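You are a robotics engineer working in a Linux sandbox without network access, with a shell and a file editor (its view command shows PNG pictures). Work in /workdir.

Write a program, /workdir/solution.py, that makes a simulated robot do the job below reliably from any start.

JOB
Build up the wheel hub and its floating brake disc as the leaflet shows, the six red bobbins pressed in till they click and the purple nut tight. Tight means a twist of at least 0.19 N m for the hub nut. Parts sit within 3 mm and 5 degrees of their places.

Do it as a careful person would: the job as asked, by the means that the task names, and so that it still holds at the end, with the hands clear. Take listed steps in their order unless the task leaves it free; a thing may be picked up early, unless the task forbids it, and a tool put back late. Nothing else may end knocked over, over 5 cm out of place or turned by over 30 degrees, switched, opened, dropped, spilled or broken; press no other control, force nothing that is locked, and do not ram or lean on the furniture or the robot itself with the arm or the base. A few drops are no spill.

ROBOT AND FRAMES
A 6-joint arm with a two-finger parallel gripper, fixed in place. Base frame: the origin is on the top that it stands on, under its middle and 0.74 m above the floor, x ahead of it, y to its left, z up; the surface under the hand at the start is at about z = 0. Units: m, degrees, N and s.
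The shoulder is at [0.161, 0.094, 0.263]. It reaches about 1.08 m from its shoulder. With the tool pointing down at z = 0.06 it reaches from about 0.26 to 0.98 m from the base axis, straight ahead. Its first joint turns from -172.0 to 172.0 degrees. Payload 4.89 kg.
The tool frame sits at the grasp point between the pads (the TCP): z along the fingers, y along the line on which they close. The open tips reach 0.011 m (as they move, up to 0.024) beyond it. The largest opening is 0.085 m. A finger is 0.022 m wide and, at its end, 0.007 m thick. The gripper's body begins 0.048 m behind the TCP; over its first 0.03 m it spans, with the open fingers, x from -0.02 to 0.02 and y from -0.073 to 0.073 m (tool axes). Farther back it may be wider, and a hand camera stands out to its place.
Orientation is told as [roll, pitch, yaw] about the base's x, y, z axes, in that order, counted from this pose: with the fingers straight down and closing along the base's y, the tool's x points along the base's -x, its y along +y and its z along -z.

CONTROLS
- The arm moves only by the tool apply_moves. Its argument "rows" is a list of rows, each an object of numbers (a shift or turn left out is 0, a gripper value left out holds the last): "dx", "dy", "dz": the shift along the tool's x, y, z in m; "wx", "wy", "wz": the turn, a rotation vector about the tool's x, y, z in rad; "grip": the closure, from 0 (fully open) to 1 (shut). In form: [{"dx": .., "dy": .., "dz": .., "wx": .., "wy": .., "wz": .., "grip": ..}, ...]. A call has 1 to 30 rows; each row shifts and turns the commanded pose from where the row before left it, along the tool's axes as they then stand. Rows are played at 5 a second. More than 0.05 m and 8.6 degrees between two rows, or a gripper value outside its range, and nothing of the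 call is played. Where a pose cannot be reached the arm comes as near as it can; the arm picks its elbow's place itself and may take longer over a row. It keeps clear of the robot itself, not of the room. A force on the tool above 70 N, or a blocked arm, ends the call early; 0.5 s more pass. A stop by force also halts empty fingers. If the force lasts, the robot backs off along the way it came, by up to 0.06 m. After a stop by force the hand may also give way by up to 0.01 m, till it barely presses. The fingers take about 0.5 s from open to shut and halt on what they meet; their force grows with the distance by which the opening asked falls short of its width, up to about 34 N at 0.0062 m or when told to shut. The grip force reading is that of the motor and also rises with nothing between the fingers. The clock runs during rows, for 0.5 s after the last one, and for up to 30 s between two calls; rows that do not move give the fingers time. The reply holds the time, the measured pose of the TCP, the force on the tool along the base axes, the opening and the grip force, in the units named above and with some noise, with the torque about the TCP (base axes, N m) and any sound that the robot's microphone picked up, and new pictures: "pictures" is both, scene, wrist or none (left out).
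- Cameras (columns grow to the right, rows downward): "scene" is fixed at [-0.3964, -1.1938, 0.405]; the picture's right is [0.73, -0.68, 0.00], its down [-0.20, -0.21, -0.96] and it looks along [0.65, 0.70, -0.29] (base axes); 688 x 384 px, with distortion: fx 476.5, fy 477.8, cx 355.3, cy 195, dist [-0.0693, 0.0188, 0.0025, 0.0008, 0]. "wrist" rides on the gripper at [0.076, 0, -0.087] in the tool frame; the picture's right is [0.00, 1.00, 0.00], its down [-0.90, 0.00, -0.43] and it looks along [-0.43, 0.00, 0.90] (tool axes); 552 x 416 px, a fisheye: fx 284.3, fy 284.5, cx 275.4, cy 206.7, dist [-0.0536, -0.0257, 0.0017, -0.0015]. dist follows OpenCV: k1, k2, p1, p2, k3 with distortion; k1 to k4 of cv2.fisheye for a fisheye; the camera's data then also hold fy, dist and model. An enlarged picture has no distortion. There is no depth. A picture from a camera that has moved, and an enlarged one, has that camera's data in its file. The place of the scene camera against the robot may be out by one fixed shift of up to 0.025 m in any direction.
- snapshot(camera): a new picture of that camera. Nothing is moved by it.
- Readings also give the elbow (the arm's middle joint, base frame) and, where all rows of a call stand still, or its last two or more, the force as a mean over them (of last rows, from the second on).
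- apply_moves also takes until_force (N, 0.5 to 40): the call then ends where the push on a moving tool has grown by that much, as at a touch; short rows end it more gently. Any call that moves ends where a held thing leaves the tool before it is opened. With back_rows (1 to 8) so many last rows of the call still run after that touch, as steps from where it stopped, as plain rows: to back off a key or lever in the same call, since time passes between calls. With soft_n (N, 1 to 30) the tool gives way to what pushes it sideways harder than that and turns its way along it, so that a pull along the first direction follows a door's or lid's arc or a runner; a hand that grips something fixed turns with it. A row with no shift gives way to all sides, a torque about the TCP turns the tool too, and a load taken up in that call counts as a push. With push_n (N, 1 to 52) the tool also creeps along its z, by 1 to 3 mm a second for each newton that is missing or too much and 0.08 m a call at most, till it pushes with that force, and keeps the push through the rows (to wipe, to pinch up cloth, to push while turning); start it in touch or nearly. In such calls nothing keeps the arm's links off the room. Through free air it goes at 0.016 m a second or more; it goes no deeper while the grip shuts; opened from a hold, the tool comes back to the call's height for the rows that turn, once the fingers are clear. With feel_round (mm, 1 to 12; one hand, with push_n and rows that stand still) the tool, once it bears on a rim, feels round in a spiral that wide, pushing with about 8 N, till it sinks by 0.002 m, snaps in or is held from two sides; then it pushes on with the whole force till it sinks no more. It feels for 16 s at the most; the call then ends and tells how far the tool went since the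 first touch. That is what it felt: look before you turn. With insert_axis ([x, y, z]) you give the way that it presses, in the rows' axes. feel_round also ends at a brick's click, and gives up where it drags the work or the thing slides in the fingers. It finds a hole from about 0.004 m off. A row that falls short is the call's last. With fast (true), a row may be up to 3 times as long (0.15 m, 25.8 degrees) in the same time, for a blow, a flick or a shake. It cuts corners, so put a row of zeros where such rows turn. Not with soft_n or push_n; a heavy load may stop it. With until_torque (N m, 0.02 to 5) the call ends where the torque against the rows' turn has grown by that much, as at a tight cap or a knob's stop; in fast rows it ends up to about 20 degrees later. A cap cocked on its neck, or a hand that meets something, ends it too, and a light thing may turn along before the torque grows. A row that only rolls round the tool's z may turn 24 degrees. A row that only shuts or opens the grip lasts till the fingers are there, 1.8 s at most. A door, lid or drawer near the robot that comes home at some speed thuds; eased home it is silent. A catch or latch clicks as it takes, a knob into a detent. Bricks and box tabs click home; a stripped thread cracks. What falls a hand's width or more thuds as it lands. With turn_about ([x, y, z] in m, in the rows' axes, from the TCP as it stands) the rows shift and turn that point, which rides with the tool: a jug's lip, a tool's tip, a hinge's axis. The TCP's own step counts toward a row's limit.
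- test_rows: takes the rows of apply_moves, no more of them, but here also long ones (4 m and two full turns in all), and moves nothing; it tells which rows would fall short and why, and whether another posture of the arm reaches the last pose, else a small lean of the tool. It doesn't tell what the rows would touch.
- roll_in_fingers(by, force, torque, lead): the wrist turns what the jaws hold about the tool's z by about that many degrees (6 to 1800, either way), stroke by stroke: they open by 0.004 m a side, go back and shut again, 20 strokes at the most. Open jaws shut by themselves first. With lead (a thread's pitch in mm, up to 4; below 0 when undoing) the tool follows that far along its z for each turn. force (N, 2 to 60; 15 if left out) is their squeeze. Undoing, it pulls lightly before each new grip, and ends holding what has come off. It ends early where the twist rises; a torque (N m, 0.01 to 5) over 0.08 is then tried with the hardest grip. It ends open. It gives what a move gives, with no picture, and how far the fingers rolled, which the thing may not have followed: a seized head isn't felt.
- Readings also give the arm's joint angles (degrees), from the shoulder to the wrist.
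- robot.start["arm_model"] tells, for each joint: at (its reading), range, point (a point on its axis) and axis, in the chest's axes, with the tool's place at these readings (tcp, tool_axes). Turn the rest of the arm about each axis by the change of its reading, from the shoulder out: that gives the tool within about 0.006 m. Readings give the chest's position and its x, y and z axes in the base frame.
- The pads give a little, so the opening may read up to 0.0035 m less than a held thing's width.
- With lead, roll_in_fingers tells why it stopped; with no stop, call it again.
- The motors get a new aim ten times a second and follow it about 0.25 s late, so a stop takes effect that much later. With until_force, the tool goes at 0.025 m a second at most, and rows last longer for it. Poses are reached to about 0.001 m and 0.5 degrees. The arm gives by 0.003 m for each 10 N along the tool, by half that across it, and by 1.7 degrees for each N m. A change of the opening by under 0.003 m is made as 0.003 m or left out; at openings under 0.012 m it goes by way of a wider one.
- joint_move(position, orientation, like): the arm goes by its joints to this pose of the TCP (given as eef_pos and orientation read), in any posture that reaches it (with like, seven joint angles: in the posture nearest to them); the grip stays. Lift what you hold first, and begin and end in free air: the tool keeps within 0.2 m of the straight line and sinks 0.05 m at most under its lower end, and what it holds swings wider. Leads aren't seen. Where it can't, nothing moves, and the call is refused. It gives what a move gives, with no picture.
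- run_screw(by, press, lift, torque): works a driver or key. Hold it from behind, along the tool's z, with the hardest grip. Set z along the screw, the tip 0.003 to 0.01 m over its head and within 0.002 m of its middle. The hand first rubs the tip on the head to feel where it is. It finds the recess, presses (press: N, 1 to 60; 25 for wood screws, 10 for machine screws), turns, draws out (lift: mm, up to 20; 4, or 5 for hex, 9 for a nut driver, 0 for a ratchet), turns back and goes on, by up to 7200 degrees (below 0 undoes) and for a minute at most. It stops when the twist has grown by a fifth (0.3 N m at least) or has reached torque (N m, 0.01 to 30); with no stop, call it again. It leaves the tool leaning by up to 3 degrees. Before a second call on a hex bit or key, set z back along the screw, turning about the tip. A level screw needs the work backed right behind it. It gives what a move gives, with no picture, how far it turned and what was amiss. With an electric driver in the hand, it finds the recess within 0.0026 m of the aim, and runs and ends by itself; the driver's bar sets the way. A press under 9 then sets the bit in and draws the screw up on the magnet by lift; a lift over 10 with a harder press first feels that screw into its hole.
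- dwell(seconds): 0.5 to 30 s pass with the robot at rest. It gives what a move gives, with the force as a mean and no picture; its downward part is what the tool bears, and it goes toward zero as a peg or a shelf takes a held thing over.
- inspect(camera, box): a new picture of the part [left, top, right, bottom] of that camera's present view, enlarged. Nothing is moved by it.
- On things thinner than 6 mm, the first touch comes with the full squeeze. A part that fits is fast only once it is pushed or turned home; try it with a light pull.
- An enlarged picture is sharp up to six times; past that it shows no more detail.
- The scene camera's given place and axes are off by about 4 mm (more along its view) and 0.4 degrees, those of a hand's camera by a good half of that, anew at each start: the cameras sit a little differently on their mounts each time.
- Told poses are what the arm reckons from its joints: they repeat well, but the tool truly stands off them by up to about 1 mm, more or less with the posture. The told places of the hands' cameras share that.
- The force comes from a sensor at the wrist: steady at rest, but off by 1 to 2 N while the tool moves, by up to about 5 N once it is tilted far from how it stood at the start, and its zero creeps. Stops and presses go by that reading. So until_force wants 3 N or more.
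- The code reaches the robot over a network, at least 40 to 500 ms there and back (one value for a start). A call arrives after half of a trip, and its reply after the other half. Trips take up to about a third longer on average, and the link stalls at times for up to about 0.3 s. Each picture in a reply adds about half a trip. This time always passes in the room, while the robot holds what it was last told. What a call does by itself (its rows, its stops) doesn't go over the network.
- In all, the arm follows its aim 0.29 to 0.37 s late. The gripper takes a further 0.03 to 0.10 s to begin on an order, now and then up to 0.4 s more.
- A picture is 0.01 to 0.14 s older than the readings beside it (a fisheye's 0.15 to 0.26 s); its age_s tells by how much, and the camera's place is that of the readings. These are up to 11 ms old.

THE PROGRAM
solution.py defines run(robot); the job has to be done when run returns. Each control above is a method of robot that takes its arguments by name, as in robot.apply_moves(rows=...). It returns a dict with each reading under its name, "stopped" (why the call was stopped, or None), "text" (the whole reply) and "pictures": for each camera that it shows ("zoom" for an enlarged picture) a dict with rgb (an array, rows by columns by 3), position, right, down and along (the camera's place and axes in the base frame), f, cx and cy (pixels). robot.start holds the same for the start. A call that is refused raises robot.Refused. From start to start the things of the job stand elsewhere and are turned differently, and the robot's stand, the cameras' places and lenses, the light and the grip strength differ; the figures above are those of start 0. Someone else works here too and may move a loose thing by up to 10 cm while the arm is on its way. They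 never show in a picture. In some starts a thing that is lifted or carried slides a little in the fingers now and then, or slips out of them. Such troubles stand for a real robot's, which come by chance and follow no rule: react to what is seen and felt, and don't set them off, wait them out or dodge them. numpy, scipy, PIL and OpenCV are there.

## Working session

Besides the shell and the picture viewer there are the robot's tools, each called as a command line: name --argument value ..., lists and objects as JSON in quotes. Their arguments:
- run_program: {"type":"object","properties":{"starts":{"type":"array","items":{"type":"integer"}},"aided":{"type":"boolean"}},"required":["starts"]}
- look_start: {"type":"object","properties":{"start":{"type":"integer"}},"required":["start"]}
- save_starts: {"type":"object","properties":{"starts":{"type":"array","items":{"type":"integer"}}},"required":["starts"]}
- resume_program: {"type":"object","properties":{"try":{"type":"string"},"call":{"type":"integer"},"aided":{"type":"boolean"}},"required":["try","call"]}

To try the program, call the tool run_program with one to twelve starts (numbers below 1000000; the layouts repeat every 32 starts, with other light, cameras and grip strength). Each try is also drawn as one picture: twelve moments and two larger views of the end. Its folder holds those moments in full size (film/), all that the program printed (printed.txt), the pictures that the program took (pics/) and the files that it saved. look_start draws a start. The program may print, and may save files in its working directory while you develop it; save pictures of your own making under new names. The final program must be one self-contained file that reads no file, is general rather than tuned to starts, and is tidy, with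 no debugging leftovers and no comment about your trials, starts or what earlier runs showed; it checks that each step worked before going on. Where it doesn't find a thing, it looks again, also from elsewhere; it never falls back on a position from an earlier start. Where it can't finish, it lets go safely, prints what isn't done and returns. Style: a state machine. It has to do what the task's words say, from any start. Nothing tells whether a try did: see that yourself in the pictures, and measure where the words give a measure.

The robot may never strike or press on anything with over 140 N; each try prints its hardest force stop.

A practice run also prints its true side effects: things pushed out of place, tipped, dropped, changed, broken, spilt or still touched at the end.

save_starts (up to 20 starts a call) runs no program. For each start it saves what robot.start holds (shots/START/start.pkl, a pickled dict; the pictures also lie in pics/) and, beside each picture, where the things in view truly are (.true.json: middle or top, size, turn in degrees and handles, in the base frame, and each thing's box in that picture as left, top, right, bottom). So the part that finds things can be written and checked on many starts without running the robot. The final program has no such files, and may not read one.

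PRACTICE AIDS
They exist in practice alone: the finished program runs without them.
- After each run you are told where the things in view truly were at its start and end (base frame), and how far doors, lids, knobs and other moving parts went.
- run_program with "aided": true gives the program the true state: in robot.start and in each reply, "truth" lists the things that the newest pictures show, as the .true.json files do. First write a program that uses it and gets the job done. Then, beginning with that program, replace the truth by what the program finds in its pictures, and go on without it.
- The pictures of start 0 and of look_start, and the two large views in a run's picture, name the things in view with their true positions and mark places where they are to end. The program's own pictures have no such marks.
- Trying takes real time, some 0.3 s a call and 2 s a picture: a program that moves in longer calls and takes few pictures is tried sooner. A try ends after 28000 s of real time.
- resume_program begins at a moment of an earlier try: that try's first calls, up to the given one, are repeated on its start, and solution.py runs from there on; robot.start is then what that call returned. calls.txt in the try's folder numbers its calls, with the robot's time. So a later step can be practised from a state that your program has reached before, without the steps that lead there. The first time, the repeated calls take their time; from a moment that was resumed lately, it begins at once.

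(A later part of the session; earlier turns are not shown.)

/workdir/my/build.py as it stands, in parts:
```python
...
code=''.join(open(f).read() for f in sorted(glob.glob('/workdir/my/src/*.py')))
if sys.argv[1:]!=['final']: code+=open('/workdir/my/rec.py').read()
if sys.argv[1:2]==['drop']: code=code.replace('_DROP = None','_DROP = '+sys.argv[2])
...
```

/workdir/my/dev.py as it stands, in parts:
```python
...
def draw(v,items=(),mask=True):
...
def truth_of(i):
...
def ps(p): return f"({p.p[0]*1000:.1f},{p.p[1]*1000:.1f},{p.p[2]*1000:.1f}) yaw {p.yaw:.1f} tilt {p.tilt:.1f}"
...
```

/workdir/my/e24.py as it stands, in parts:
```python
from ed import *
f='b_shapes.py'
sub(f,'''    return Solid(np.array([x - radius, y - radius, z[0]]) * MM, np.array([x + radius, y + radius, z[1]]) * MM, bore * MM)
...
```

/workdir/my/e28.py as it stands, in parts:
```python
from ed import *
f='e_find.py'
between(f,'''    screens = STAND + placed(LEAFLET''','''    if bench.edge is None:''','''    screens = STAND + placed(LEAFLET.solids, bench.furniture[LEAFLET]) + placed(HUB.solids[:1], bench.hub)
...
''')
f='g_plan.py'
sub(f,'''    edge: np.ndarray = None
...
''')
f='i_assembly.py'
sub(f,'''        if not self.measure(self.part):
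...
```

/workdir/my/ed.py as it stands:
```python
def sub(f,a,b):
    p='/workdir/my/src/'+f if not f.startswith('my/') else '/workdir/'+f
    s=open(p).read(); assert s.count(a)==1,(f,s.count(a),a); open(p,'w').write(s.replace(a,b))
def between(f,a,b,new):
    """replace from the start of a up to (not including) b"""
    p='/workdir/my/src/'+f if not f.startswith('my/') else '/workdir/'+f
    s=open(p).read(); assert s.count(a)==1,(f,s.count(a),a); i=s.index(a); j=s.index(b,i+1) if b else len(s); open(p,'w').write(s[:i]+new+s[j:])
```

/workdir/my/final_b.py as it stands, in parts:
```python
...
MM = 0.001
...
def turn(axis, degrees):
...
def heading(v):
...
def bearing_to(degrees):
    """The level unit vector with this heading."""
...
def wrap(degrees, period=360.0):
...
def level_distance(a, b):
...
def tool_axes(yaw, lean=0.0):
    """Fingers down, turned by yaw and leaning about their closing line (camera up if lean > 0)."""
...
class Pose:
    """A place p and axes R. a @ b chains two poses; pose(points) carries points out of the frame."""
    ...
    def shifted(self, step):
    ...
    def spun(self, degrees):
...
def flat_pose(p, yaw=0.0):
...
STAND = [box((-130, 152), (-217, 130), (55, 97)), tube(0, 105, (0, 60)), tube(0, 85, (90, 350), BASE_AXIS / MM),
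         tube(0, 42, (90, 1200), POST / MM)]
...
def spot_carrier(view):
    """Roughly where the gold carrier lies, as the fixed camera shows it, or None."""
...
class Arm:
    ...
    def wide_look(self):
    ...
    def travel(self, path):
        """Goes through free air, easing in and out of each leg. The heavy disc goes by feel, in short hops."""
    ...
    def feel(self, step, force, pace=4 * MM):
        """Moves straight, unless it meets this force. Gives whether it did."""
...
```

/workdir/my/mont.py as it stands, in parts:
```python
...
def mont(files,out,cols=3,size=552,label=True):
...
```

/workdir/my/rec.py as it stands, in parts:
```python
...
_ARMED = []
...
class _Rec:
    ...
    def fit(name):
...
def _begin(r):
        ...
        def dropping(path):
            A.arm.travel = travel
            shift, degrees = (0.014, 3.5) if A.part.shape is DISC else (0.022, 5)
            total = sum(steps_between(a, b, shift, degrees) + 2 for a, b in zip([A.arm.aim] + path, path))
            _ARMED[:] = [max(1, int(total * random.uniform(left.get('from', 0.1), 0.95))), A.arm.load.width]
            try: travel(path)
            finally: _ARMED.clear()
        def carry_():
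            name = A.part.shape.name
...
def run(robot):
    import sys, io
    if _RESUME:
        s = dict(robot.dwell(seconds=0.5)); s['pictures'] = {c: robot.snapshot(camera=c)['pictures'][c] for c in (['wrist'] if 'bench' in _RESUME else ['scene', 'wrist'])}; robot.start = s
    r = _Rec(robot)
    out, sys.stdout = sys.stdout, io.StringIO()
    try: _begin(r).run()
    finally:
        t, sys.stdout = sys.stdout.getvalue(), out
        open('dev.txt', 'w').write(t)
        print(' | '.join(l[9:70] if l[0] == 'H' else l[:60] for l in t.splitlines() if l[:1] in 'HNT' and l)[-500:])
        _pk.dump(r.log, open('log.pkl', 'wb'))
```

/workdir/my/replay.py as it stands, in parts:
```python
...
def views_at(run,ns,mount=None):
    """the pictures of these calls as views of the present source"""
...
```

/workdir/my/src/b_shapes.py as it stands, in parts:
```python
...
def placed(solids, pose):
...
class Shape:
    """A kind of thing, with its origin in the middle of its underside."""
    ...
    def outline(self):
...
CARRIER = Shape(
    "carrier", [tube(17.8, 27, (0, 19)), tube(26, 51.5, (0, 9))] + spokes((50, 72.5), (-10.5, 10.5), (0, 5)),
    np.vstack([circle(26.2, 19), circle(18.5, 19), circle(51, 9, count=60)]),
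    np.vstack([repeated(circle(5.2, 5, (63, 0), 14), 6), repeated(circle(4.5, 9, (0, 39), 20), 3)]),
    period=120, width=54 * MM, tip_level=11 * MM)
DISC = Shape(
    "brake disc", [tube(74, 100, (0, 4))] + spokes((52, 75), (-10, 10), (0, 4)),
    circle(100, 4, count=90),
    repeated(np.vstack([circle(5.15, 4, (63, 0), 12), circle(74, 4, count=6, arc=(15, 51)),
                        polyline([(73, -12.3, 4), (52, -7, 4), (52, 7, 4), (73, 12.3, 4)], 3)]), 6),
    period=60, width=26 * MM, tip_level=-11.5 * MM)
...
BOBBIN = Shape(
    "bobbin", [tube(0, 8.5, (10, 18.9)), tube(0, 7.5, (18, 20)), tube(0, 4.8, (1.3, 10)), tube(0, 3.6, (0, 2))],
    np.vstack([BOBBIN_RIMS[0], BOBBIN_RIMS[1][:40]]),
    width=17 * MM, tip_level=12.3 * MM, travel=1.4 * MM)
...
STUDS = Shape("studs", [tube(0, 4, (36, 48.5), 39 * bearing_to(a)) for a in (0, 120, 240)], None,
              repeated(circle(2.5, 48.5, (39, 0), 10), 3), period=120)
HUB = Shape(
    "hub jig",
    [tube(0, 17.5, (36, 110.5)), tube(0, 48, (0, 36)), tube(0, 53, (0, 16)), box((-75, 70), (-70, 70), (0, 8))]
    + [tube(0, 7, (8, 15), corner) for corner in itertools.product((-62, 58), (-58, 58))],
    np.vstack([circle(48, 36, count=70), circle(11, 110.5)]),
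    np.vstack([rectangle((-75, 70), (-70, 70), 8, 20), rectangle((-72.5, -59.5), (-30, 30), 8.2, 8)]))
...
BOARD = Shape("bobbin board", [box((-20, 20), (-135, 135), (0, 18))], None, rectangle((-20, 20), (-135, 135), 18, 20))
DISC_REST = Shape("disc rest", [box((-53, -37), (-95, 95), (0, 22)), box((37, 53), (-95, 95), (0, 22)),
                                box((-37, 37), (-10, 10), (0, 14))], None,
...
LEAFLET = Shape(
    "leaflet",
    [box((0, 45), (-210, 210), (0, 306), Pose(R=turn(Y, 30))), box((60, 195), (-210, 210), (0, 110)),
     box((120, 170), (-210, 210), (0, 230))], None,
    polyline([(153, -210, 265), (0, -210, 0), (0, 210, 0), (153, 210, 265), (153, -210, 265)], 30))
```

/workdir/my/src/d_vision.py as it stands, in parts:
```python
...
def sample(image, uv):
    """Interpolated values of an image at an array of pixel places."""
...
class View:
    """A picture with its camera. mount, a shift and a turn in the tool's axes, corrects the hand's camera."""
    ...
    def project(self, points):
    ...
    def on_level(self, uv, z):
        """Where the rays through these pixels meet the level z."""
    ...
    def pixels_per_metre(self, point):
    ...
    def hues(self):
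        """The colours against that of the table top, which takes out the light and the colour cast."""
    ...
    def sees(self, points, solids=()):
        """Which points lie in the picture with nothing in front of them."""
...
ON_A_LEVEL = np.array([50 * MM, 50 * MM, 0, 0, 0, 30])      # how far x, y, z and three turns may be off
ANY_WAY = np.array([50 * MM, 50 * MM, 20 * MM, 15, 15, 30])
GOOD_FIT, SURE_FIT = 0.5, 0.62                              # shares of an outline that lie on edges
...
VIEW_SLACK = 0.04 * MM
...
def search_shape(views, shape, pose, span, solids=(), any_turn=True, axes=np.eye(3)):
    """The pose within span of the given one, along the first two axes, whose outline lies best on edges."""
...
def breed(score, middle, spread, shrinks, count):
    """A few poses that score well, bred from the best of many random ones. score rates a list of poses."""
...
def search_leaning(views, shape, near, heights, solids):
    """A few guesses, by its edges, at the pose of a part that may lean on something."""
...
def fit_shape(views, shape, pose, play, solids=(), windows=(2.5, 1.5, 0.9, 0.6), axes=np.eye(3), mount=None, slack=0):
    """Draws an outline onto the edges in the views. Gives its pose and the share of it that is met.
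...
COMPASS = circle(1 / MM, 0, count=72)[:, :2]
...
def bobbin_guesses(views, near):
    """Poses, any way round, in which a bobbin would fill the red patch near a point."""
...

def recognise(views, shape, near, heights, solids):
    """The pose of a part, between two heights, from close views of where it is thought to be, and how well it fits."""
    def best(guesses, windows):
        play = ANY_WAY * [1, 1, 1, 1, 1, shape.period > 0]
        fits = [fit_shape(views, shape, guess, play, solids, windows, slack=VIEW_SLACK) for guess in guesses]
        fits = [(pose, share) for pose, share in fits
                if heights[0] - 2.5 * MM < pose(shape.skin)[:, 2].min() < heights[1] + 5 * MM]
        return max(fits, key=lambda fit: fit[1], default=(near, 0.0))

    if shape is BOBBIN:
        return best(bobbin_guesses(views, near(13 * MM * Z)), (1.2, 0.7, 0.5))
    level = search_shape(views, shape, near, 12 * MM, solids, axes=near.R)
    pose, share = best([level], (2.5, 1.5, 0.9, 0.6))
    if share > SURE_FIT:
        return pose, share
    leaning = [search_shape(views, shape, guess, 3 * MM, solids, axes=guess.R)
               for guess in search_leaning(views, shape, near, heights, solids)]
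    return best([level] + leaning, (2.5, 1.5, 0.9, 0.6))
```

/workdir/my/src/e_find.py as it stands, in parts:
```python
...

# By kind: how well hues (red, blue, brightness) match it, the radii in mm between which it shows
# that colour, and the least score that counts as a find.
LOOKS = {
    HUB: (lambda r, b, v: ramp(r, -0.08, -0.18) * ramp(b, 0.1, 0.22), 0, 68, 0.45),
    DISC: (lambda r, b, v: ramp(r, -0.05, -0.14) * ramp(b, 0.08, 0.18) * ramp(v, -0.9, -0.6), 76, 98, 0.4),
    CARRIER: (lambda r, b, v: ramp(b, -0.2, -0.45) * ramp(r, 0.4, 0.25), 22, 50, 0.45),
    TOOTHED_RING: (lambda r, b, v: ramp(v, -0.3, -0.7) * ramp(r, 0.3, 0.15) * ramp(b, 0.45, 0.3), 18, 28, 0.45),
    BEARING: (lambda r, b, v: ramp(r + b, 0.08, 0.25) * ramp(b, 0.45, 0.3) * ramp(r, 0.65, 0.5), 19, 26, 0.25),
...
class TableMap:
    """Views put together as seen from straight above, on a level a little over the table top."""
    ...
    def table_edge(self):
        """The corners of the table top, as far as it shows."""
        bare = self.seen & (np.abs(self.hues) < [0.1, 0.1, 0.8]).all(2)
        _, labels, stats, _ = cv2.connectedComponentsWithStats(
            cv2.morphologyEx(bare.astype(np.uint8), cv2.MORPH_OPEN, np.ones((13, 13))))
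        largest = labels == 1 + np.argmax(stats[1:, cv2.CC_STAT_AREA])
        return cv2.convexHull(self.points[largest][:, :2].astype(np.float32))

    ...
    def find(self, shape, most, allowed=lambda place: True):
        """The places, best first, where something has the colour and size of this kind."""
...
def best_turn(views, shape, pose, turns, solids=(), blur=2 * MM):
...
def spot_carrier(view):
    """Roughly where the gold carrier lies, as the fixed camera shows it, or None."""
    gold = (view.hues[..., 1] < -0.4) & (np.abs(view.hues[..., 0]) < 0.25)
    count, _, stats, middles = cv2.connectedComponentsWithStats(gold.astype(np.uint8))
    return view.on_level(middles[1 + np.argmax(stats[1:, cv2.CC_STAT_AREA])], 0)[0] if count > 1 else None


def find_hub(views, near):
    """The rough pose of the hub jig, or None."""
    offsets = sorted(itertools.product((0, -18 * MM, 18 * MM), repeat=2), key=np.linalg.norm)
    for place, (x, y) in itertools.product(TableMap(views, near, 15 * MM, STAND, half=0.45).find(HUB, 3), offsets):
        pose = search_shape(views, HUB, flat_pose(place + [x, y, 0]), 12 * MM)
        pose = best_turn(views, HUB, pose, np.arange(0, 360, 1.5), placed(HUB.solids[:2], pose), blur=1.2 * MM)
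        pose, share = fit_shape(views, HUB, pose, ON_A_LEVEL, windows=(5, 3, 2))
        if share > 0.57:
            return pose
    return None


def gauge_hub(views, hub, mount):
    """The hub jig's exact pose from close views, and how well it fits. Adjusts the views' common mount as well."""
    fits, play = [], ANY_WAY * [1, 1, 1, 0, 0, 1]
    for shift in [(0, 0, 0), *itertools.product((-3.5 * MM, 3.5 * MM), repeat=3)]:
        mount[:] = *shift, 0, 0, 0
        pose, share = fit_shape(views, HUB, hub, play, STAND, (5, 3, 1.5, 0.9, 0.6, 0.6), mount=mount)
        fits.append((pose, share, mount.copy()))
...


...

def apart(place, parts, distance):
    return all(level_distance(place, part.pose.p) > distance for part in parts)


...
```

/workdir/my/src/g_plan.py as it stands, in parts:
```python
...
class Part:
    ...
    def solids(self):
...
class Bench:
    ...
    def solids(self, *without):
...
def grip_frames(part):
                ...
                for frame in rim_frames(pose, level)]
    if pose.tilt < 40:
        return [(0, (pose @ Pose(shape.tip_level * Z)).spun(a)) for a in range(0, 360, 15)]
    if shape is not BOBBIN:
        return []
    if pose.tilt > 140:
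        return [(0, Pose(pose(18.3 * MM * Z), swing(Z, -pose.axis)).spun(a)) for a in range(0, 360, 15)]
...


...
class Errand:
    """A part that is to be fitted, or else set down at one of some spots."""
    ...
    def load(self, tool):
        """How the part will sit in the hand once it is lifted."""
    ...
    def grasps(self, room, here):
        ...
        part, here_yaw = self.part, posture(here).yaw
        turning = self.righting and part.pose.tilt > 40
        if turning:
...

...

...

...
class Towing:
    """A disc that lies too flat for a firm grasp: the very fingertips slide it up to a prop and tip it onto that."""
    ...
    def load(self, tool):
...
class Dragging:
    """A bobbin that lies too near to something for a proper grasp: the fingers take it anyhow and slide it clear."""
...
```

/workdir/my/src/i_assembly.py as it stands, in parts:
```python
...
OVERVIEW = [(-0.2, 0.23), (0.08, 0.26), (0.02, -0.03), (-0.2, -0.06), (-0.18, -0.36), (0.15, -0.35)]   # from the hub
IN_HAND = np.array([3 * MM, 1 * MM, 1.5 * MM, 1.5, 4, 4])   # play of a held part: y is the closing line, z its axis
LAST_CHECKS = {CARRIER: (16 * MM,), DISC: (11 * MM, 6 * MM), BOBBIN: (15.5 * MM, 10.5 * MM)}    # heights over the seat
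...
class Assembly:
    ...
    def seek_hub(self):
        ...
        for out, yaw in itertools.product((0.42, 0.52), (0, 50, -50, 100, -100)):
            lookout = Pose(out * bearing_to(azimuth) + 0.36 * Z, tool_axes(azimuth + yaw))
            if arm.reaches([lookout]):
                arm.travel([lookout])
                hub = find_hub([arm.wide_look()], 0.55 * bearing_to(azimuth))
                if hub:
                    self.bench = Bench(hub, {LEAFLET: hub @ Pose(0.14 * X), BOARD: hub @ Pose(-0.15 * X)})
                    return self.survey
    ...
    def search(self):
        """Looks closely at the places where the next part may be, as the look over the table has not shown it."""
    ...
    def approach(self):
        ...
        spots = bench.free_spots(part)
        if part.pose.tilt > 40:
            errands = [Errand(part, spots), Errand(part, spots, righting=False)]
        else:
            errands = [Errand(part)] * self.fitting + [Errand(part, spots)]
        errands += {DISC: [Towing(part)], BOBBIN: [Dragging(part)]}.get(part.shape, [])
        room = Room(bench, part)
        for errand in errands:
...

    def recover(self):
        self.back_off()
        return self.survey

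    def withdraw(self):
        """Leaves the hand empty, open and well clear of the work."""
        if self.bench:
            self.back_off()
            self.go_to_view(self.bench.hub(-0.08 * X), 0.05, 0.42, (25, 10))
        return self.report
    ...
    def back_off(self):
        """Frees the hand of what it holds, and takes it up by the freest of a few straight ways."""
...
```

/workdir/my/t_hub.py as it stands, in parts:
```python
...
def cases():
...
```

```bash
cd /workdir/my && cat > e30.py <<'E'
from ed import *
sub('b_shapes.py','DISC_REST = Shape(','BOARD_PLACE, LEAFLET_PLACE = Pose(-0.15 * X), Pose(0.14 * X)       # roughly, in the hub jig\'s frame\nDISC_REST = Shape(')
between('e_find.py','def find_hub(','def gauge_hub(','''def find_hub(view, near):
    """The rough pose of the hub jig, or None. It has to show whole, and clearly or with the board in front of it."""
    views, offsets = [view], sorted(itertools.product((0, -18 * MM, 18 * MM), repeat=2), key=np.linalg.norm)
    for place, (x, y) in itertools.product(TableMap(views, near, 15 * MM, STAND, half=0.45).find(HUB, 3), offsets):
        pose = search_shape(views, HUB, flat_pose(place + [x, y, 0]), 12 * MM)
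        pose = best_turn(views, HUB, pose, np.arange(0, 360, 1.5), placed(HUB.solids[:2], pose), blur=1.2 * MM)
        pose, share = fit_shape(views, HUB, pose, ON_A_LEVEL, windows=(5, 3, 2))
        if share > GOOD_FIT and view.sees(pose(HUB.outline[:, :3])).mean() > 0.95:
            board = search_shape(views, BOARD, pose @ BOARD_PLACE, 12 * MM, any_turn=False)
            if share > SURE_FIT or fit_shape(views, BOARD, board, ON_A_LEVEL / 10, windows=(5, 3))[1] > 0.7:
                return pose
    return None


''')
sub('i_assembly.py','find_hub([arm.wide_look()],','find_hub(arm.wide_look(),')
sub('i_assembly.py','{LEAFLET: hub @ Pose(0.14 * X), BOARD: hub @ Pose(-0.15 * X)}','{LEAFLET: hub @ LEAFLET_PLACE, BOARD: hub @ BOARD_PLACE}')
sub('i_assembly.py','''    def recover(self):
        self.back_off()
        return self.survey
''','''    def recover(self):
        """Clears the hand and looks again. As long as the hub jig has not been borne out, its place is doubted too."""
        self.back_off()
        if self.calibrated:
            return self.survey
        self.arm.feel(max(0, LOOKOUT_HEIGHT - self.arm.tool.p[2]) * Z, 15)
        self.bench, self.arm.mount[:] = None, 0
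        return self.seek_hub
''')
sub('i_assembly.py','+ 0.36 * Z, tool_axes(azimuth + yaw))','+ LOOKOUT_HEIGHT * Z, tool_axes(azimuth + yaw))')
sub('i_assembly.py','IN_HAND = ','LOOKOUT_HEIGHT = 0.36\nIN_HAND = ')

# recognise moves behind the colours; steep parts
s=open('/workdir/my/src/d_vision.py').read()
open('/workdir/my/src/d_vision.py','w').write(s[:s.index('def recognise(')])
sub('e_find.py','def apart(','''def search_upended(views, shape, near, heights):
    """A few guesses, by its colour, at the pose of a part that may stand or lie any way round."""
    def score(poses, coarseness):
        points, fills = np.array([pose(skin) for pose in poses]), []
        for view, match in zip(views, matches):
            blur = max(1.0, 0.1 * shape.radius * coarseness * view.pixels_per_metre(middle.p))
            fills.append(sample(cv2.GaussianBlur(match, (0, 0), blur), view.project(points)).mean(1))
        return np.mean(fills, axis=0)

    skin = shape.skin[::len(shape.skin) // 150 + 1] * 0.97
    matches = [np.where(view.usable > 0, LOOKS[shape][0](*view.hues.transpose(2, 0, 1)), 0.4) for view in views]
    middle = Pose([*near.p[:2], np.mean(heights) + shape.radius / 2])
    spread = np.array([0.05, 0.05, np.ptp(heights) / 2 + shape.radius / 2, 130, 130, 60])
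    guesses = breed(score, middle, spread, (0.15, 0.1, 0.06, 0.04, 0.02, 0.01), 3)
    guesses += [pose @ Pose(min(shape.height, 12 * MM) * Z, turn(X, 180)) for pose in guesses]
    return [pose for pose in guesses if shape is CARRIER or pose.tilt <= 90]


def recognise(views, shape, near, heights, solids):
    """The pose of a part, between two heights, from close views of where it is thought to be, and how well it fits."""
    def best(guesses, windows=(2.5, 1.5, 0.9, 0.6)):
        play = ANY_WAY * [1, 1, 1, 1, 1, shape.period > 0]
        fits = [fit_shape(views, shape, guess, play, solids, windows, slack=VIEW_SLACK) for guess in guesses]
        fits = [(pose, share) for pose, share in fits
                if heights[0] - 2.5 * MM < pose(shape.skin)[:, 2].min() < heights[1] + 5 * MM]
        return max(fits, key=lambda fit: fit[1], default=(near, 0.0))

    def guesses():
        yield [near], 12 * MM
        yield search_leaning(views, shape, near, heights, solids), 3 * MM
        if shape is not DISC:
            yield search_upended(views, shape, near, heights), 4 * MM

    if shape is BOBBIN:
        return best(bobbin_guesses(views, near(13 * MM * Z)), (1.2, 0.7, 0.5))
    fits = []
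    for poses, span in guesses():
        fits.append(best([search_shape(views, shape, pose, span, solids, axes=pose.R) for pose in poses]))
        if fits[-1][1] > SURE_FIT:
            break
    return max(fits, key=lambda fit: fit[1])


def apart(''')
sub('g_plan.py','''    if pose.tilt < 40:
        return [(0, (pose @ Pose(shape.tip_level * Z)).spun(a)) for a in range(0, 360, 15)]
    if shape is not BOBBIN:
        return []
''','''    if pose.tilt < 40 or shape is not BOBBIN:
        return [(0, (pose @ Pose(shape.tip_level * Z)).spun(a)) for a in range(0, 360, 15)]
''')
sub('g_plan.py',"turning = self.righting and part.pose.tilt > 40","turning = self.righting and part.shape is BOBBIN and part.pose.tilt > 40")
sub('i_assembly.py','''        if part.pose.tilt > 40:
            errands = [Errand(part, spots), Errand(part, spots, righting=False)]
        else:
            errands = [Errand(part)] * self.fitting + [Errand(part, spots)]
        errands += {DISC: [Towing(part)], BOBBIN: [Dragging(part)]}.get(part.shape, [])
''','''        toppled = part.pose.tilt > 40
        errands = [Errand(part)] * (self.fitting and not toppled) + [Errand(part, spots)]
        if part.shape is BOBBIN:
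            errands += [Errand(part, spots, righting=False)] * toppled + [Dragging(part)]
        elif part.shape is DISC:
            errands.append(Towing(part))
''')
sub('i_assembly.py','toppled = part.pose.tilt > 40','toppled = bool(part.pose.tilt > 40)')
E
python3 e30.py && python3 lint.py; cat > t_steep.py <<'E'
from replay import *
import time
def V(f):
    d=json.load(open(f'/workdir/runs/043_start339/pics/{f}_zoom.json')); d['rgb']=cv2.imread(f'/workdir/runs/043_start339/pics/{f}_zoom.png')[...,::-1].copy()
    for k in('position','right','down','along'): d[k]=np.array(d[k])
    return View(d)
hub=flat_pose([.5235,-.127,0],45); S=placed(HUB.solids+STUDS.solids,hub)
for fs in (['131','134'],['131','134','138']):
    views=[V(f) for f in fs]; t=time.time()
    G=search_upended(views,CARRIER,hub.shifted(.036*Z),(.036,.11)); print(time.time()-t); [print('  ',ps(g)) for g in G]
    t=time.time(); p,s=recognise(views,CARRIER,hub.shifted(.036*Z),(.0,.11),S); print(ps(p),s,time.time()-t,p(CARRIER.skin)[:,2].min(),p(.0095*Z))
mont([draw(v,[(CARRIER,p)]) for v in views],'a.png',3,450)
E
python3 t_steep.py; python3 - <<'E'
import re,glob,numpy as np,pickle
for f in sorted(glob.glob('/workdir/runs/0[2-4]*/dev.txt')):
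    t=open(f).read()
    h=re.search(r'hub \((.*?),(.*?),',t)
    if not h or 'DROP' in t: continue
    for m in re.finditer(r'p=\[(.*?), (.*?), (.*?)\].*\n(?:.*\n)?Hitch in (\w+): the (.*?) slipped',t):
        print(f.split('/')[3],m[4],m[5],'r=%.0f z=%.0f'%(np.hypot(float(m[1])*1e3-float(h[1]),float(m[2])*1e3-float(h[2])),float(m[3])*1e3),end=' | ')
E
```

```text
2097 lines; >100:204 >110:76 >120:0 >130:0
1.4436471462249756
   (547.0,-150.1,35.5) yaw 71.9 tilt 91.4
   (543.2,-147.6,45.3) yaw 72.7 tilt 89.7
   (543.9,-146.9,41.3) yaw 72.1 tilt 84.6
   (543.2,-161.5,35.2) yaw -108.1 tilt 88.6
   (539.6,-159.1,45.3) yaw -107.3 tilt 90.3
   (540.4,-158.3,42.4) yaw -107.9 tilt 95.4
(521.7,-126.9,16.0) yaw 42.5 tilt 10.4 0.18775510204081633 8.063649654388428 0.0027628047894312363 [ 0.5201 -0.1265  0.0253]
1.0309536457061768
   (519.0,-134.9,86.2) yaw 54.7 tilt 87.3
   (517.6,-135.7,92.2) yaw 48.6 tilt 107.0
   (522.4,-130.0,80.5) yaw -37.5 tilt 75.5
   (512.3,-144.9,86.7) yaw -125.3 tilt 92.7
   (524.7,-126.7,88.7) yaw -131.4 tilt 73.0
   (516.8,-140.2,83.5) yaw -217.5 tilt 104.5
(511.0,-145.3,105.1) yaw -111.8 tilt 110.5 0.28169014084507044 9.667867660522461 0.03605503205744688 [ 0.5165 -0.1384  0.1018]
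021_start3 lower bobbin r=424 z=36 | 021_start6 carry bobbin r=415 z=54 | 021_start6 carry brake disc r=56 z=154 | 021_start8 carry brake disc r=141 z=155 | 023_start26 pick brake disc r=90 z=136 | 023_start26 pick brake disc r=106 z=136 | 023_start3 pick spacer r=309 z=60 | 026_start12 pick brake disc r=456 z=34 | 026_start12 pick brake disc r=380 z=52 | 026_start12 pick brake disc r=535 z=30 | 026_start12 pick brake disc r=379 z=50 | 026_start12 pick brake disc r=532 z=31 | 026_start22 recover brake disc r=162 z=155 | 026_start22 carry bobbin r=287 z=159 | 026_start22 carry bobbin r=272 z=111 | 026_start7 carry bearing r=128 z=153 | 026_start7 pick bearing r=190 z=58 | 026_start7 carry bearing r=190 z=150 | 026_start7 carry nut r=363 z=156 | 035_start10 lift bearing r=335 z=57 | 035_start13 carry carrier r=255 z=163 | 035_start13 carry bearing r=243 z=154 | 035_start15 carry spacer r=412 z=157 | 037_start100 carry bobbin r=349 z=113 | 037_start100 carry spacer r=203 z=158 | 037_start104 carry bearing r=179 z=152 | 037_start104 carry bearing r=150 z=155 | 037_start105 carry spacer r=255 z=156 | 037_start106 carry bearing r=351 z=153 | 037_start108 carry toothed ring r=26 z=153 | 038_start115 carry bearing r=194 z=154 | 038_start115 carry bearing r=416 z=145 | 038_start116 lift carrier r=209 z=67 | 040_start218 carry bearing r=253 z=140 | 041_start320 carry bearing r=326 z=132 | 041_start322 lift toothed ring r=123 z=58 | 041_start322 lift carrier r=280 z=67 | 041_start322 carry toothed ring r=203 z=152 | 041_start323 lift bearing r=461 z=57 | 041_start327 lift carrier r=200 z=65 | 041_start327 carry toothed ring r=286 z=134 | 041_start327 lift toothed ring r=288 z=57 | 
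```

View /workdir/my/a.png

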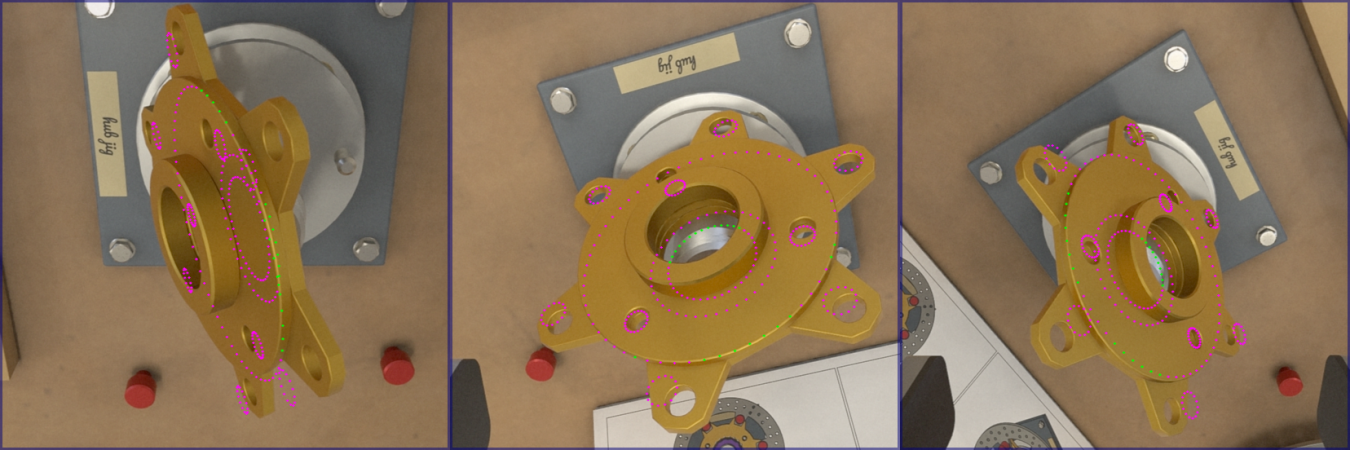

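```bash
cd /workdir/my && cat > e31.py <<'E'
from ed import *
between('e_find.py','def search_upended(','def recognise(','''def search_upended(views, shape, near, heights):
    """A few guesses at the pose of a part that may be any way round: it has to fill the patch of its colour."""
    def score(poses, coarseness):
        points, total = np.array([pose(skin) for pose in poses]), 0
        for view, match, extent in zip(views, matches, extents):
            uv, size = view.project(points), shape.radius * view.pixels_per_metre(middle.p)
            total += sample(cv2.GaussianBlur(match, (0, 0), max(1.0, 0.1 * size * coarseness)), uv).mean(1)
            total -= 2 * np.abs((uv @ COMPASS[::6].T).max(1) - extent).mean(1) / size
        return total

    matches = [LOOKS[shape][0](*view.hues.transpose(2, 0, 1)) * view.usable for view in views]
    patches = [largest_patch(match > 0.4, 5) for match in matches]
    if not all(patch.any() for patch in patches):
        return []
    extents = [(np.argwhere(patch)[:, ::-1] @ COMPASS[::6].T).max(0) for patch in patches]
    skin = np.random.default_rng(0).permutation(shape.skin)[:250]
    middle = Pose([*near.p[:2], np.mean(heights) + shape.radius / 2])
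    spread = np.array([0.05, 0.05, np.ptp(heights) / 2 + shape.radius / 2, 130, 130, 60])
    guesses = breed(score, middle, spread, (0.15, 0.1, 0.07, 0.05, 0.03, 0.02, 0.01), 3)
    guesses += [pose @ Pose(2 * skin[:, 2].mean() * Z, turn(X, 180)) for pose in guesses]
    return [pose for pose in guesses if shape is CARRIER or pose.tilt <= 90]


''')
sub('e_find.py','''        _, labels, stats, _ = cv2.connectedComponentsWithStats(
            cv2.morphologyEx(bare.astype(np.uint8), cv2.MORPH_OPEN, np.ones((13, 13))))
        largest = labels == 1 + np.argmax(stats[1:, cv2.CC_STAT_AREA])
        return cv2.convexHull(self.points[largest][:, :2].astype(np.float32))''','''        return cv2.convexHull(self.points[largest_patch(bare, 13)][:, :2].astype(np.float32))''')
sub('e_find.py','# By kind: how well','''def largest_patch(mask, least_width):
    solid = cv2.morphologyEx(mask.astype(np.uint8), cv2.MORPH_OPEN, np.ones((least_width, least_width)))
    count, labels, stats, _ = cv2.connectedComponentsWithStats(solid)
    return labels == 1 + np.argmax(stats[1:, cv2.CC_STAT_AREA]) if count > 1 else solid > 0


# By kind: how well''')
between('e_find.py','    gold = (view.hues','\n\ndef find_hub','''    gold = largest_patch((view.hues[..., 1] < -0.4) & (np.abs(view.hues[..., 0]) < 0.25), 1)
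    return view.on_level(np.argwhere(gold).mean(0)[::-1], 0)[0] if gold.any() else None
''')
E
python3 e31.py && sed -i "s/^mont(.*/mont([draw(v,[(CARRIER,p)]) for v in views]+[np.dstack([(255*LOOKS[CARRIER][0](*v.hues.transpose(2,0,1))).astype(np.uint8)]*3) for v in views],'a.png',3,350)/" t_steep.py && python3 t_steep.py
```

```text
1.7177033424377441
   (514.0,-139.1,102.5) yaw 42.8 tilt 114.2
   (519.3,-134.7,95.4) yaw 45.1 tilt 66.6
   (519.3,-135.6,94.8) yaw 46.6 tilt 67.5
   (520.1,-132.1,98.3) yaw -137.2 tilt 65.8
   (513.5,-142.0,99.5) yaw -134.9 tilt 113.4
   (513.6,-143.1,98.7) yaw -133.4 tilt 112.5
(518.3,-135.3,99.6) yaw 42.6 tilt 64.4 0.5594541910331384 5.926949501037598 0.034194262157314595 [ 0.5128 -0.1418  0.1037]
1.9683406352996826
   (513.8,-137.3,102.4) yaw -188.3 tilt 112.7
   (518.0,-133.8,95.3) yaw -6.1 tilt 66.1
   (520.2,-134.4,93.9) yaw 43.6 tilt 67.2
   (519.8,-130.2,98.5) yaw -8.3 tilt 67.3
   (512.1,-141.0,99.4) yaw -186.1 tilt 113.9
   (514.2,-141.6,97.8) yaw -136.4 tilt 112.8
(519.1,-133.8,99.4) yaw 44.5 tilt 66.0 0.2893401015228426 9.506993770599365 0.03333214620369351 [ 0.5138 -0.1406  0.1032]
```

View /workdir/my/a.png

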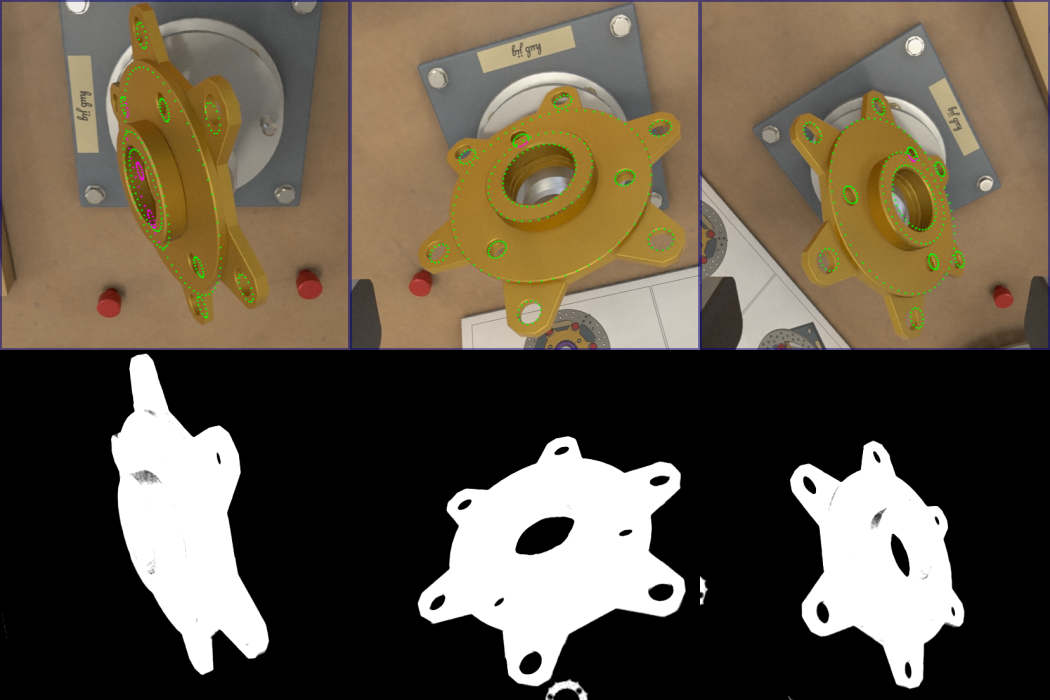

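```bash
cd /workdir/my && cat > t_hub2.py <<'E'
from t_hub import *
def two(c):
    cv2.setNumThreads(1)
    run,n,T=c; v,=views_at(run,[n],np.zeros(6)); h=find_hub(v,0.55*bearing_to(heading(v.tool.p)))
    return (run,n,None) if h is None else (run,n,round(level_distance(h.p,np.array(T)*MM)*1000,1),round(abs(wrap(h.yaw-T[3])),1))
if __name__=='__main__':
    R=Pool(2).map(two,cases()); print(len(R),[r for r in R if r[2] is None or r[2]>7 or r[3]>1])
    for i in sorted(int(x) for x in os.listdir('/workdir/shots')):
        S=pickle.load(open(f'/workdir/shots/{i}/start.pkl','rb')); p=spot_carrier(View(S['pictures']['scene']))
        T=[t for t in truth_of(i) if 'carrier' in t['name']]
        print(i,None if p is None or not T else round(wrap(heading(p)-heading(T[0]['centre']))),end='; ')
E
python3 t_hub2.py; python3 - <<'E'
from ed import *
sub('my/rec.py',"""            shift, degrees = (0.014, 3.5) if A.part.shape is DISC else (0.022, 5)
""","""            shift, degrees = (0.014, 3.5) if A.part.shape is DISC else (0.022, 5)
            if 'over' in left:
                travel(path); r = random.uniform(*left['over']) * MM
                path = [path[-1].shifted(r * bearing_to(random.uniform(0, 360)) + random.uniform(0, 0.012) * Z)]; travel(path)
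                _ARMED[:] = [1, A.arm.load.width]; print(f'      offset {r * 1000:.0f}'); return travel(path)
""")
sub('my/rec.py',"""l[9:70] if l[0] == 'H' else l[:60] for l in t.splitlines() if l[:1] in 'HNT' and l)[-500:])""","""l[9:60] if l[0] == 'H' else l[:50] for l in t.splitlines() if l[:1] in 'HNT' and l and not (_DROP and 'slipped' in l))[-300:])""")
E
python3 build.py drop "{'carrier':3,'stop':1,'over':(8,55)}"
```

```text
46 [('037_start103', 5, 7.8, np.float64(0.3)), ('041_start329', 5, 7.7, np.float64(0.0))]
0 0; 1 0; 2 0; 3 0; 4 -1; 5 0; 6 -1; 7 0; 8 0; 9 1; 10 0; 11 -1; 12 0; 13 0; 14 -1; 15 0; 16 -1; 17 -1; 18 -1; 19 0; 20 -1; 21 1; 22 1; 23 0; 24 1; 25 1; 26 0; 27 0; 28 -1; 29 1; 30 0; 31 1; 2230 lines
```

run_program --starts '[323,339,334,336,320]'

```text
start 323: the program ran to its end; ended at 1369 s after 517 calls; force stops 0; side effects: none; picture: runs/046_start323/film.png
truly, at the start (base frame, m): disc carrier middle [0.64, -0.17, 0.01], turned -25.0 degrees; floating brake disc middle [0.302, 0.087, 0.024], turned -44.0 degrees; toothed ring middle [0.666, -0.415, 0.005], turned 175.0 degrees; wheel bearing middle [0.393, -0.376, 0.005], turned 12.0 degrees; bearing spacer middle [0.743, -0.27, 0.008], turned 55.0 degrees; wheel bearing middle [0.782, -0.448, 0.005], turned 69.0 degrees; disc bobbin middle [0.261, -0.21, 0.01], turned -92.0 degrees; disc bobbin middle [0.432, -0.004, 0.01], turned -42.0 degrees; disc bobbin middle [0.527, -0.042, 0.018], turned -13.0 degrees; disc bobbin middle [0.525, -0.371, 0.01], turned -147.0 degrees; disc bobbin middle [0.627, -0.326, 0.01], turned -104.0 degrees; disc bobbin middle [0.516, -0.233, 0.01], turned 99.0 degrees; hub nut middle [0.948, -0.238, 0.006], turned 142.0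 degrees; leaflet middle [0.671, 0.091, 0.133], turned -45.0 degrees; disc rest middle [0.302, 0.087, 0.011], turned -52.0 degrees; bobbin board middle [0.382, -0.198, 0.009], turned -45.0 degrees
truly, at the end (base frame, m): 
 to put the carrier down | search: no carrier is to be seen | search: no carrier is to be seen | examine: the carrier is not where it was seen | search: no carrier is to be seen | search: no carrier is to be seen | search: no carrier is to be seen | Not finished: no carrier is to be seen. Not fitted

start 339: the program ran to its end; ended at 1256 s after 485 calls; force stops 0; side effects: none; picture: runs/046_start339/film.png
truly, at the start (base frame, m): disc carrier middle [0.724, -0.256, 0.01], turned 136.0 degrees; floating brake disc middle [0.3, 0.099, 0.024], turned -40.0 degrees; toothed ring middle [0.84, -0.074, 0.005], turned -122.0 degrees; wheel bearing middle [0.419, -0.435, 0.005], turned -50.0 degrees; bearing spacer middle [0.735, -0.454, 0.008], turned -33.0 degrees; wheel bearing middle [0.935, -0.184, 0.005], turned 148.0 degrees; disc bobbin middle [0.34, -0.363, 0.01], turned -7.0 degrees; disc bobbin middle [0.584, -0.273, 0.01], turned 89.0 degrees; disc bobbin middle [0.38, -0.029, 0.01], turned -173.0 degrees; disc bobbin middle [0.605, -0.206, 0.01], turned -16.0 degrees; disc bobbin middle [0.635, -0.444, 0.01], turned -74.0 degrees; disc bobbin middle [0.672, -0.162, 0.01], turned 71.0 degrees; hub nut middle [0.832, -0.384, 0.006], turned -76.0 degrees; leaflet middle [0.616, 0.099, 0.133], turned -45.0 degrees; disc rest middle [0.3, 0.099, 0.011], turned -48.0 degrees
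truly, at the end (base frame, m): disc carrier middle [0.504, -0.009, 0.011], turned 173.0 degrees; floating brake disc middle [0.3, 0.099, 0.024], turned -40.0 degrees; toothed ring middle [0.84, -0.074, 0.005], turned -122.0 degrees; wheel bearing middle [0.419, -0.435, 0.005], turned -50.0 degrees; bearing spacer middle [0.735, -0.454, 0.008], turned -33.0 degrees; wheel bearing middle [0.935, -0.184, 0.005], turned 148.0 degrees; disc bobbin middle [0.34, -0.363, 0.01], turned -7.0 degrees; disc bobbin middle [0.584, -0.273, 0.01], turned 89.0 degrees; disc bobbin middle [0.38, -0.029, 0.01], turned -173.0 degrees; disc bobbin middle [0.537, -0.422, 0.008], turned 170.0 degrees; disc bobbin middle [0.635, -0.444, 0.01], turned -74.0 degrees; disc bobbin middle [0.672, -0.162, 0.01], turned 71.0 degrees; hub nut middle [0.832, -0.384, 0.006], turned -76.0 degrees; bobbin board middle [0.417, -0.233, 0.009], turned -45.0 degrees; disc rest middle [0.3, 0.099, 0.011], turned -48.0 degrees; leaflet middle [0.622, 0.107, 0.133], turned -44.0 degrees
is not where it was seen | search: no carrier is to be seen | search: no carrier is to be seen | search: no carrier is to be seen | search: no carrier is to be seen | search: no carrier is to be seen | examine: the carrier is not where it was seen | Not finished: the carrier is not where it was seen

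start 334: the program ran to its end; ended at 716 s after 306 calls; force stops 0; side effects: none; picture: runs/046_start334/film.png
truly, at the start (base frame, m): disc carrier middle [0.058, 0.683, 0.01], turned 105.0 degrees; floating brake disc middle [0.244, 0.175, 0.024], turned 78.0 degrees; toothed ring middle [0.325, 0.678, 0.005], turned 163.0 degrees; wheel bearing middle [0.09, 0.898, 0.005], turned 94.0 degrees; bearing spacer middle [0.367, 0.539, 0.008], turned -55.0 degrees; wheel bearing middle [0.291, 0.814, 0.005], turned 5.0 degrees; disc bobbin middle [0.207, 0.576, 0.01], turned -5.0 degrees; disc bobbin middle [0.212, 0.694, 0.01], turned 10.0 degrees; disc bobbin middle [0.202, 0.734, 0.01], turned -173.0 degrees; disc bobbin middle [-0.005, 0.471, 0.01], turned 117.0 degrees; disc bobbin middle [0.062, 0.563, 0.01], turned -129.0 degrees; disc bobbin middle [0.246, 0.65, 0.01], turned 88.0 degrees; hub nut middle [0.007, 0.91, 0.006], turned 18.0 degrees; bobbin board middle [0.27, 0.46, 0.009], turned 90.0 degrees; disc rest middle [0.244, 0.175, 0.011], turned 70.0 degrees
truly, at the end (base frame, m): disc carrier middle [0.12, 0.46, 0.046], turned 90.0 degrees; floating brake disc middle [0.244, 0.175, 0.024], turned 78.0 degrees; toothed ring middle [0.325, 0.678, 0.005], turned 163.0 degrees; wheel bearing middle [0.09, 0.898, 0.005], turned 94.0 degrees; bearing spacer middle [0.367, 0.539, 0.008], turned -55.0 degrees; wheel bearing middle [0.291, 0.814, 0.005], turned 5.0 degrees; disc bobbin middle [0.207, 0.576, 0.01], turned -5.0 degrees; disc bobbin middle [0.212, 0.694, 0.01], turned 10.0 degrees; disc bobbin middle [0.202, 0.734, 0.01], turned -173.0 degrees; disc bobbin middle [-0.141, 0.839, 0.01], turned 117.0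 degrees; disc bobbin middle [0.019, 0.775, 0.01], turned -25.0 degrees; disc bobbin middle [0.246, 0.65, 0.01], turned 88.0 degrees; hub nut middle [0.007, 0.91, 0.006], turned 18.0 degrees; bobbin board middle [0.27, 0.46, 0.009], turned 90.0 degrees; leaflet middle [-0.139, 0.46, 0.133], turned 90.0 degrees; disc rest middle [0.244, 0.175, 0.011], turned 70.0 degrees
carry: there is no way to put the carrier down | search: no carrier is to be seen | Not finished: no carrier is to be seen. Not fitted

start 336: the program ran to its end; ended at 1569 s after 534 calls; force stops 0; side effects: none; picture: runs/046_start336/film.png
truly, at the start (base frame, m): disc carrier middle [0.346, -0.607, 0.01], turned -74.0 degrees; floating brake disc middle [0.293, -0.129, 0.024], turned -103.0 degrees; toothed ring middle [0.143, -0.553, 0.005], turned -70.0 degrees; wheel bearing middle [0.011, -0.638, 0.005], turned -9.0 degrees; bearing spacer middle [0.259, -0.465, 0.008], turned 89.0 degrees; wheel bearing middle [0.111, -0.718, 0.005], turned -95.0 degrees; disc bobbin middle [0.372, -0.297, 0.01], turned 1.0 degrees; disc bobbin middle [0.19, -0.678, 0.01], turned -138.0 degrees; disc bobbin middle [0.179, -0.359, 0.01], turned 154.0 degrees; disc bobbin middle [0.402, -0.453, 0.01], turned 64.0 degrees; disc bobbin middle [0.079, -0.536, 0.01], turned 127.0 degrees; disc bobbin middle [0.228, -0.567, 0.01], turned 98.0 degrees; hub nut middle [0.574, -0.751, 0.006], turned -36.0 degrees; leaflet middle [0.539, -0.36, 0.133], turned -90.0 degrees; bobbin board middle [0.13, -0.36, 0.009], turned -90.0 degrees
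truly, at the end (base frame, m): disc carrier middle [0.203, -0.22, 0.017], turned 132.0 degrees; floating brake disc middle [0.293, -0.129, 0.024], turned -103.0 degrees; toothed ring middle [0.143, -0.553, 0.005], turned -70.0 degrees; wheel bearing middle [0.011, -0.638, 0.005], turned -9.0 degrees; bearing spacer middle [0.459, -0.701, 0.008], turned 89.0 degrees; wheel bearing middle [0.111, -0.718, 0.005], turned -95.0 degrees; disc bobbin middle [0.462, -0.06, 0.01], turned 1.0 degrees; disc bobbin middle [0.19, -0.678, 0.01], turned -138.0 degrees; disc bobbin middle [0.257, -0.74, 0.01], turned 154.0 degrees; disc bobbin middle [0.402, -0.453, 0.01], turned 64.0 degrees; disc bobbin middle [0.079, -0.536, 0.01], turned 127.0 degrees; disc bobbin middle [0.228, -0.567, 0.01], turned 98.0 degrees; hub nut middle [0.574, -0.751, 0.006], turned -36.0 degrees; disc rest middle [0.293, -0.129, 0.011], turned -111.0 degrees; bobbin board middle [0.121, -0.361, 0.009], turned -85.0 degrees; leaflet middle [0.539, -0.36, 0.133], turned -90.0 degrees
carrier | approach: there is no way to take the carrier | examine: the carrier is not where it was seen | examine: the carrier is not where it was seen | examine: the carrier is not where it was seen | examine: the carrier is not where it was seen | Not finished: the carrier is not where it was seen

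start 320: the program ran to its end; ended at 660 s after 296 calls; force stops 0; side effects: none; picture: runs/046_start320/film.png
truly, at the start (base frame, m): disc carrier middle [0.257, -0.612, 0.01], turned -72.0 degrees; floating brake disc middle [0.248, -0.293, 0.024], turned -73.0 degrees; toothed ring middle [-0.027, -0.582, 0.005], turned 69.0 degrees; wheel bearing middle [0.388, -0.808, 0.005], turned 41.0 degrees; bearing spacer middle [0.188, -0.911, 0.008], turned 169.0 degrees; wheel bearing middle [0.024, -0.714, 0.005], turned -151.0 degrees; disc bobbin middle [0.128, -0.507, 0.01], turned 147.0 degrees; disc bobbin middle [0.146, -0.589, 0.01], turned 12.0 degrees; disc bobbin middle [0.329, -0.478, 0.01], turned 77.0 degrees; disc bobbin middle [0.12, -0.64, 0.01], turned -86.0 degrees; disc bobbin middle [0.031, -0.23, 0.01], turned -100.0 degrees; disc bobbin middle [0.024, -0.412, 0.01], turned -24.0 degrees; hub nut middle [0.127, -0.805, 0.006], turned -169.0 degrees; leaflet middle [0.489, -0.46, 0.133], turned -90.0 degrees; disc rest middle [0.248, -0.293, 0.011], turned -81.0 degrees
truly, at the end (base frame, m): disc carrier middle [0.23, -0.46, 0.046], turned -90.0 degrees; floating brake disc middle [0.248, -0.292, 0.024], turned -73.0 degrees; toothed ring middle [-0.027, -0.582, 0.005], turned 69.0 degrees; wheel bearing middle [0.388, -0.808, 0.005], turned 41.0 degrees; bearing spacer middle [0.188, -0.911, 0.008], turned 169.0 degrees; wheel bearing middle [0.024, -0.714, 0.005], turned -151.0 degrees; disc bobbin middle [0.111, -0.72, 0.01], turned 148.0 degrees; disc bobbin middle [0.146, -0.589, 0.01], turned 12.0 degrees; disc bobbin middle [0.29, -0.76, 0.01], turned 77.0 degrees; disc bobbin middle [0.12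, -0.64, 0.01], turned -86.0 degrees; disc bobbin middle [0.031, -0.23, 0.01], turned -100.0 degrees; disc bobbin middle [0.024, -0.412, 0.01], turned -24.0 degrees; hub nut middle [0.127, -0.805, 0.006], turned -169.0 degrees; disc rest middle [0.248, -0.293, 0.011], turned -81.0 degrees; bobbin board middle [0.077, -0.46, 0.009], turned -89.0 degrees; leaflet middle [0.496, -0.46, 0.133], turned -89.0 degrees
search: no carrier is to be seen | carry: there is no way to put the carrier down
```

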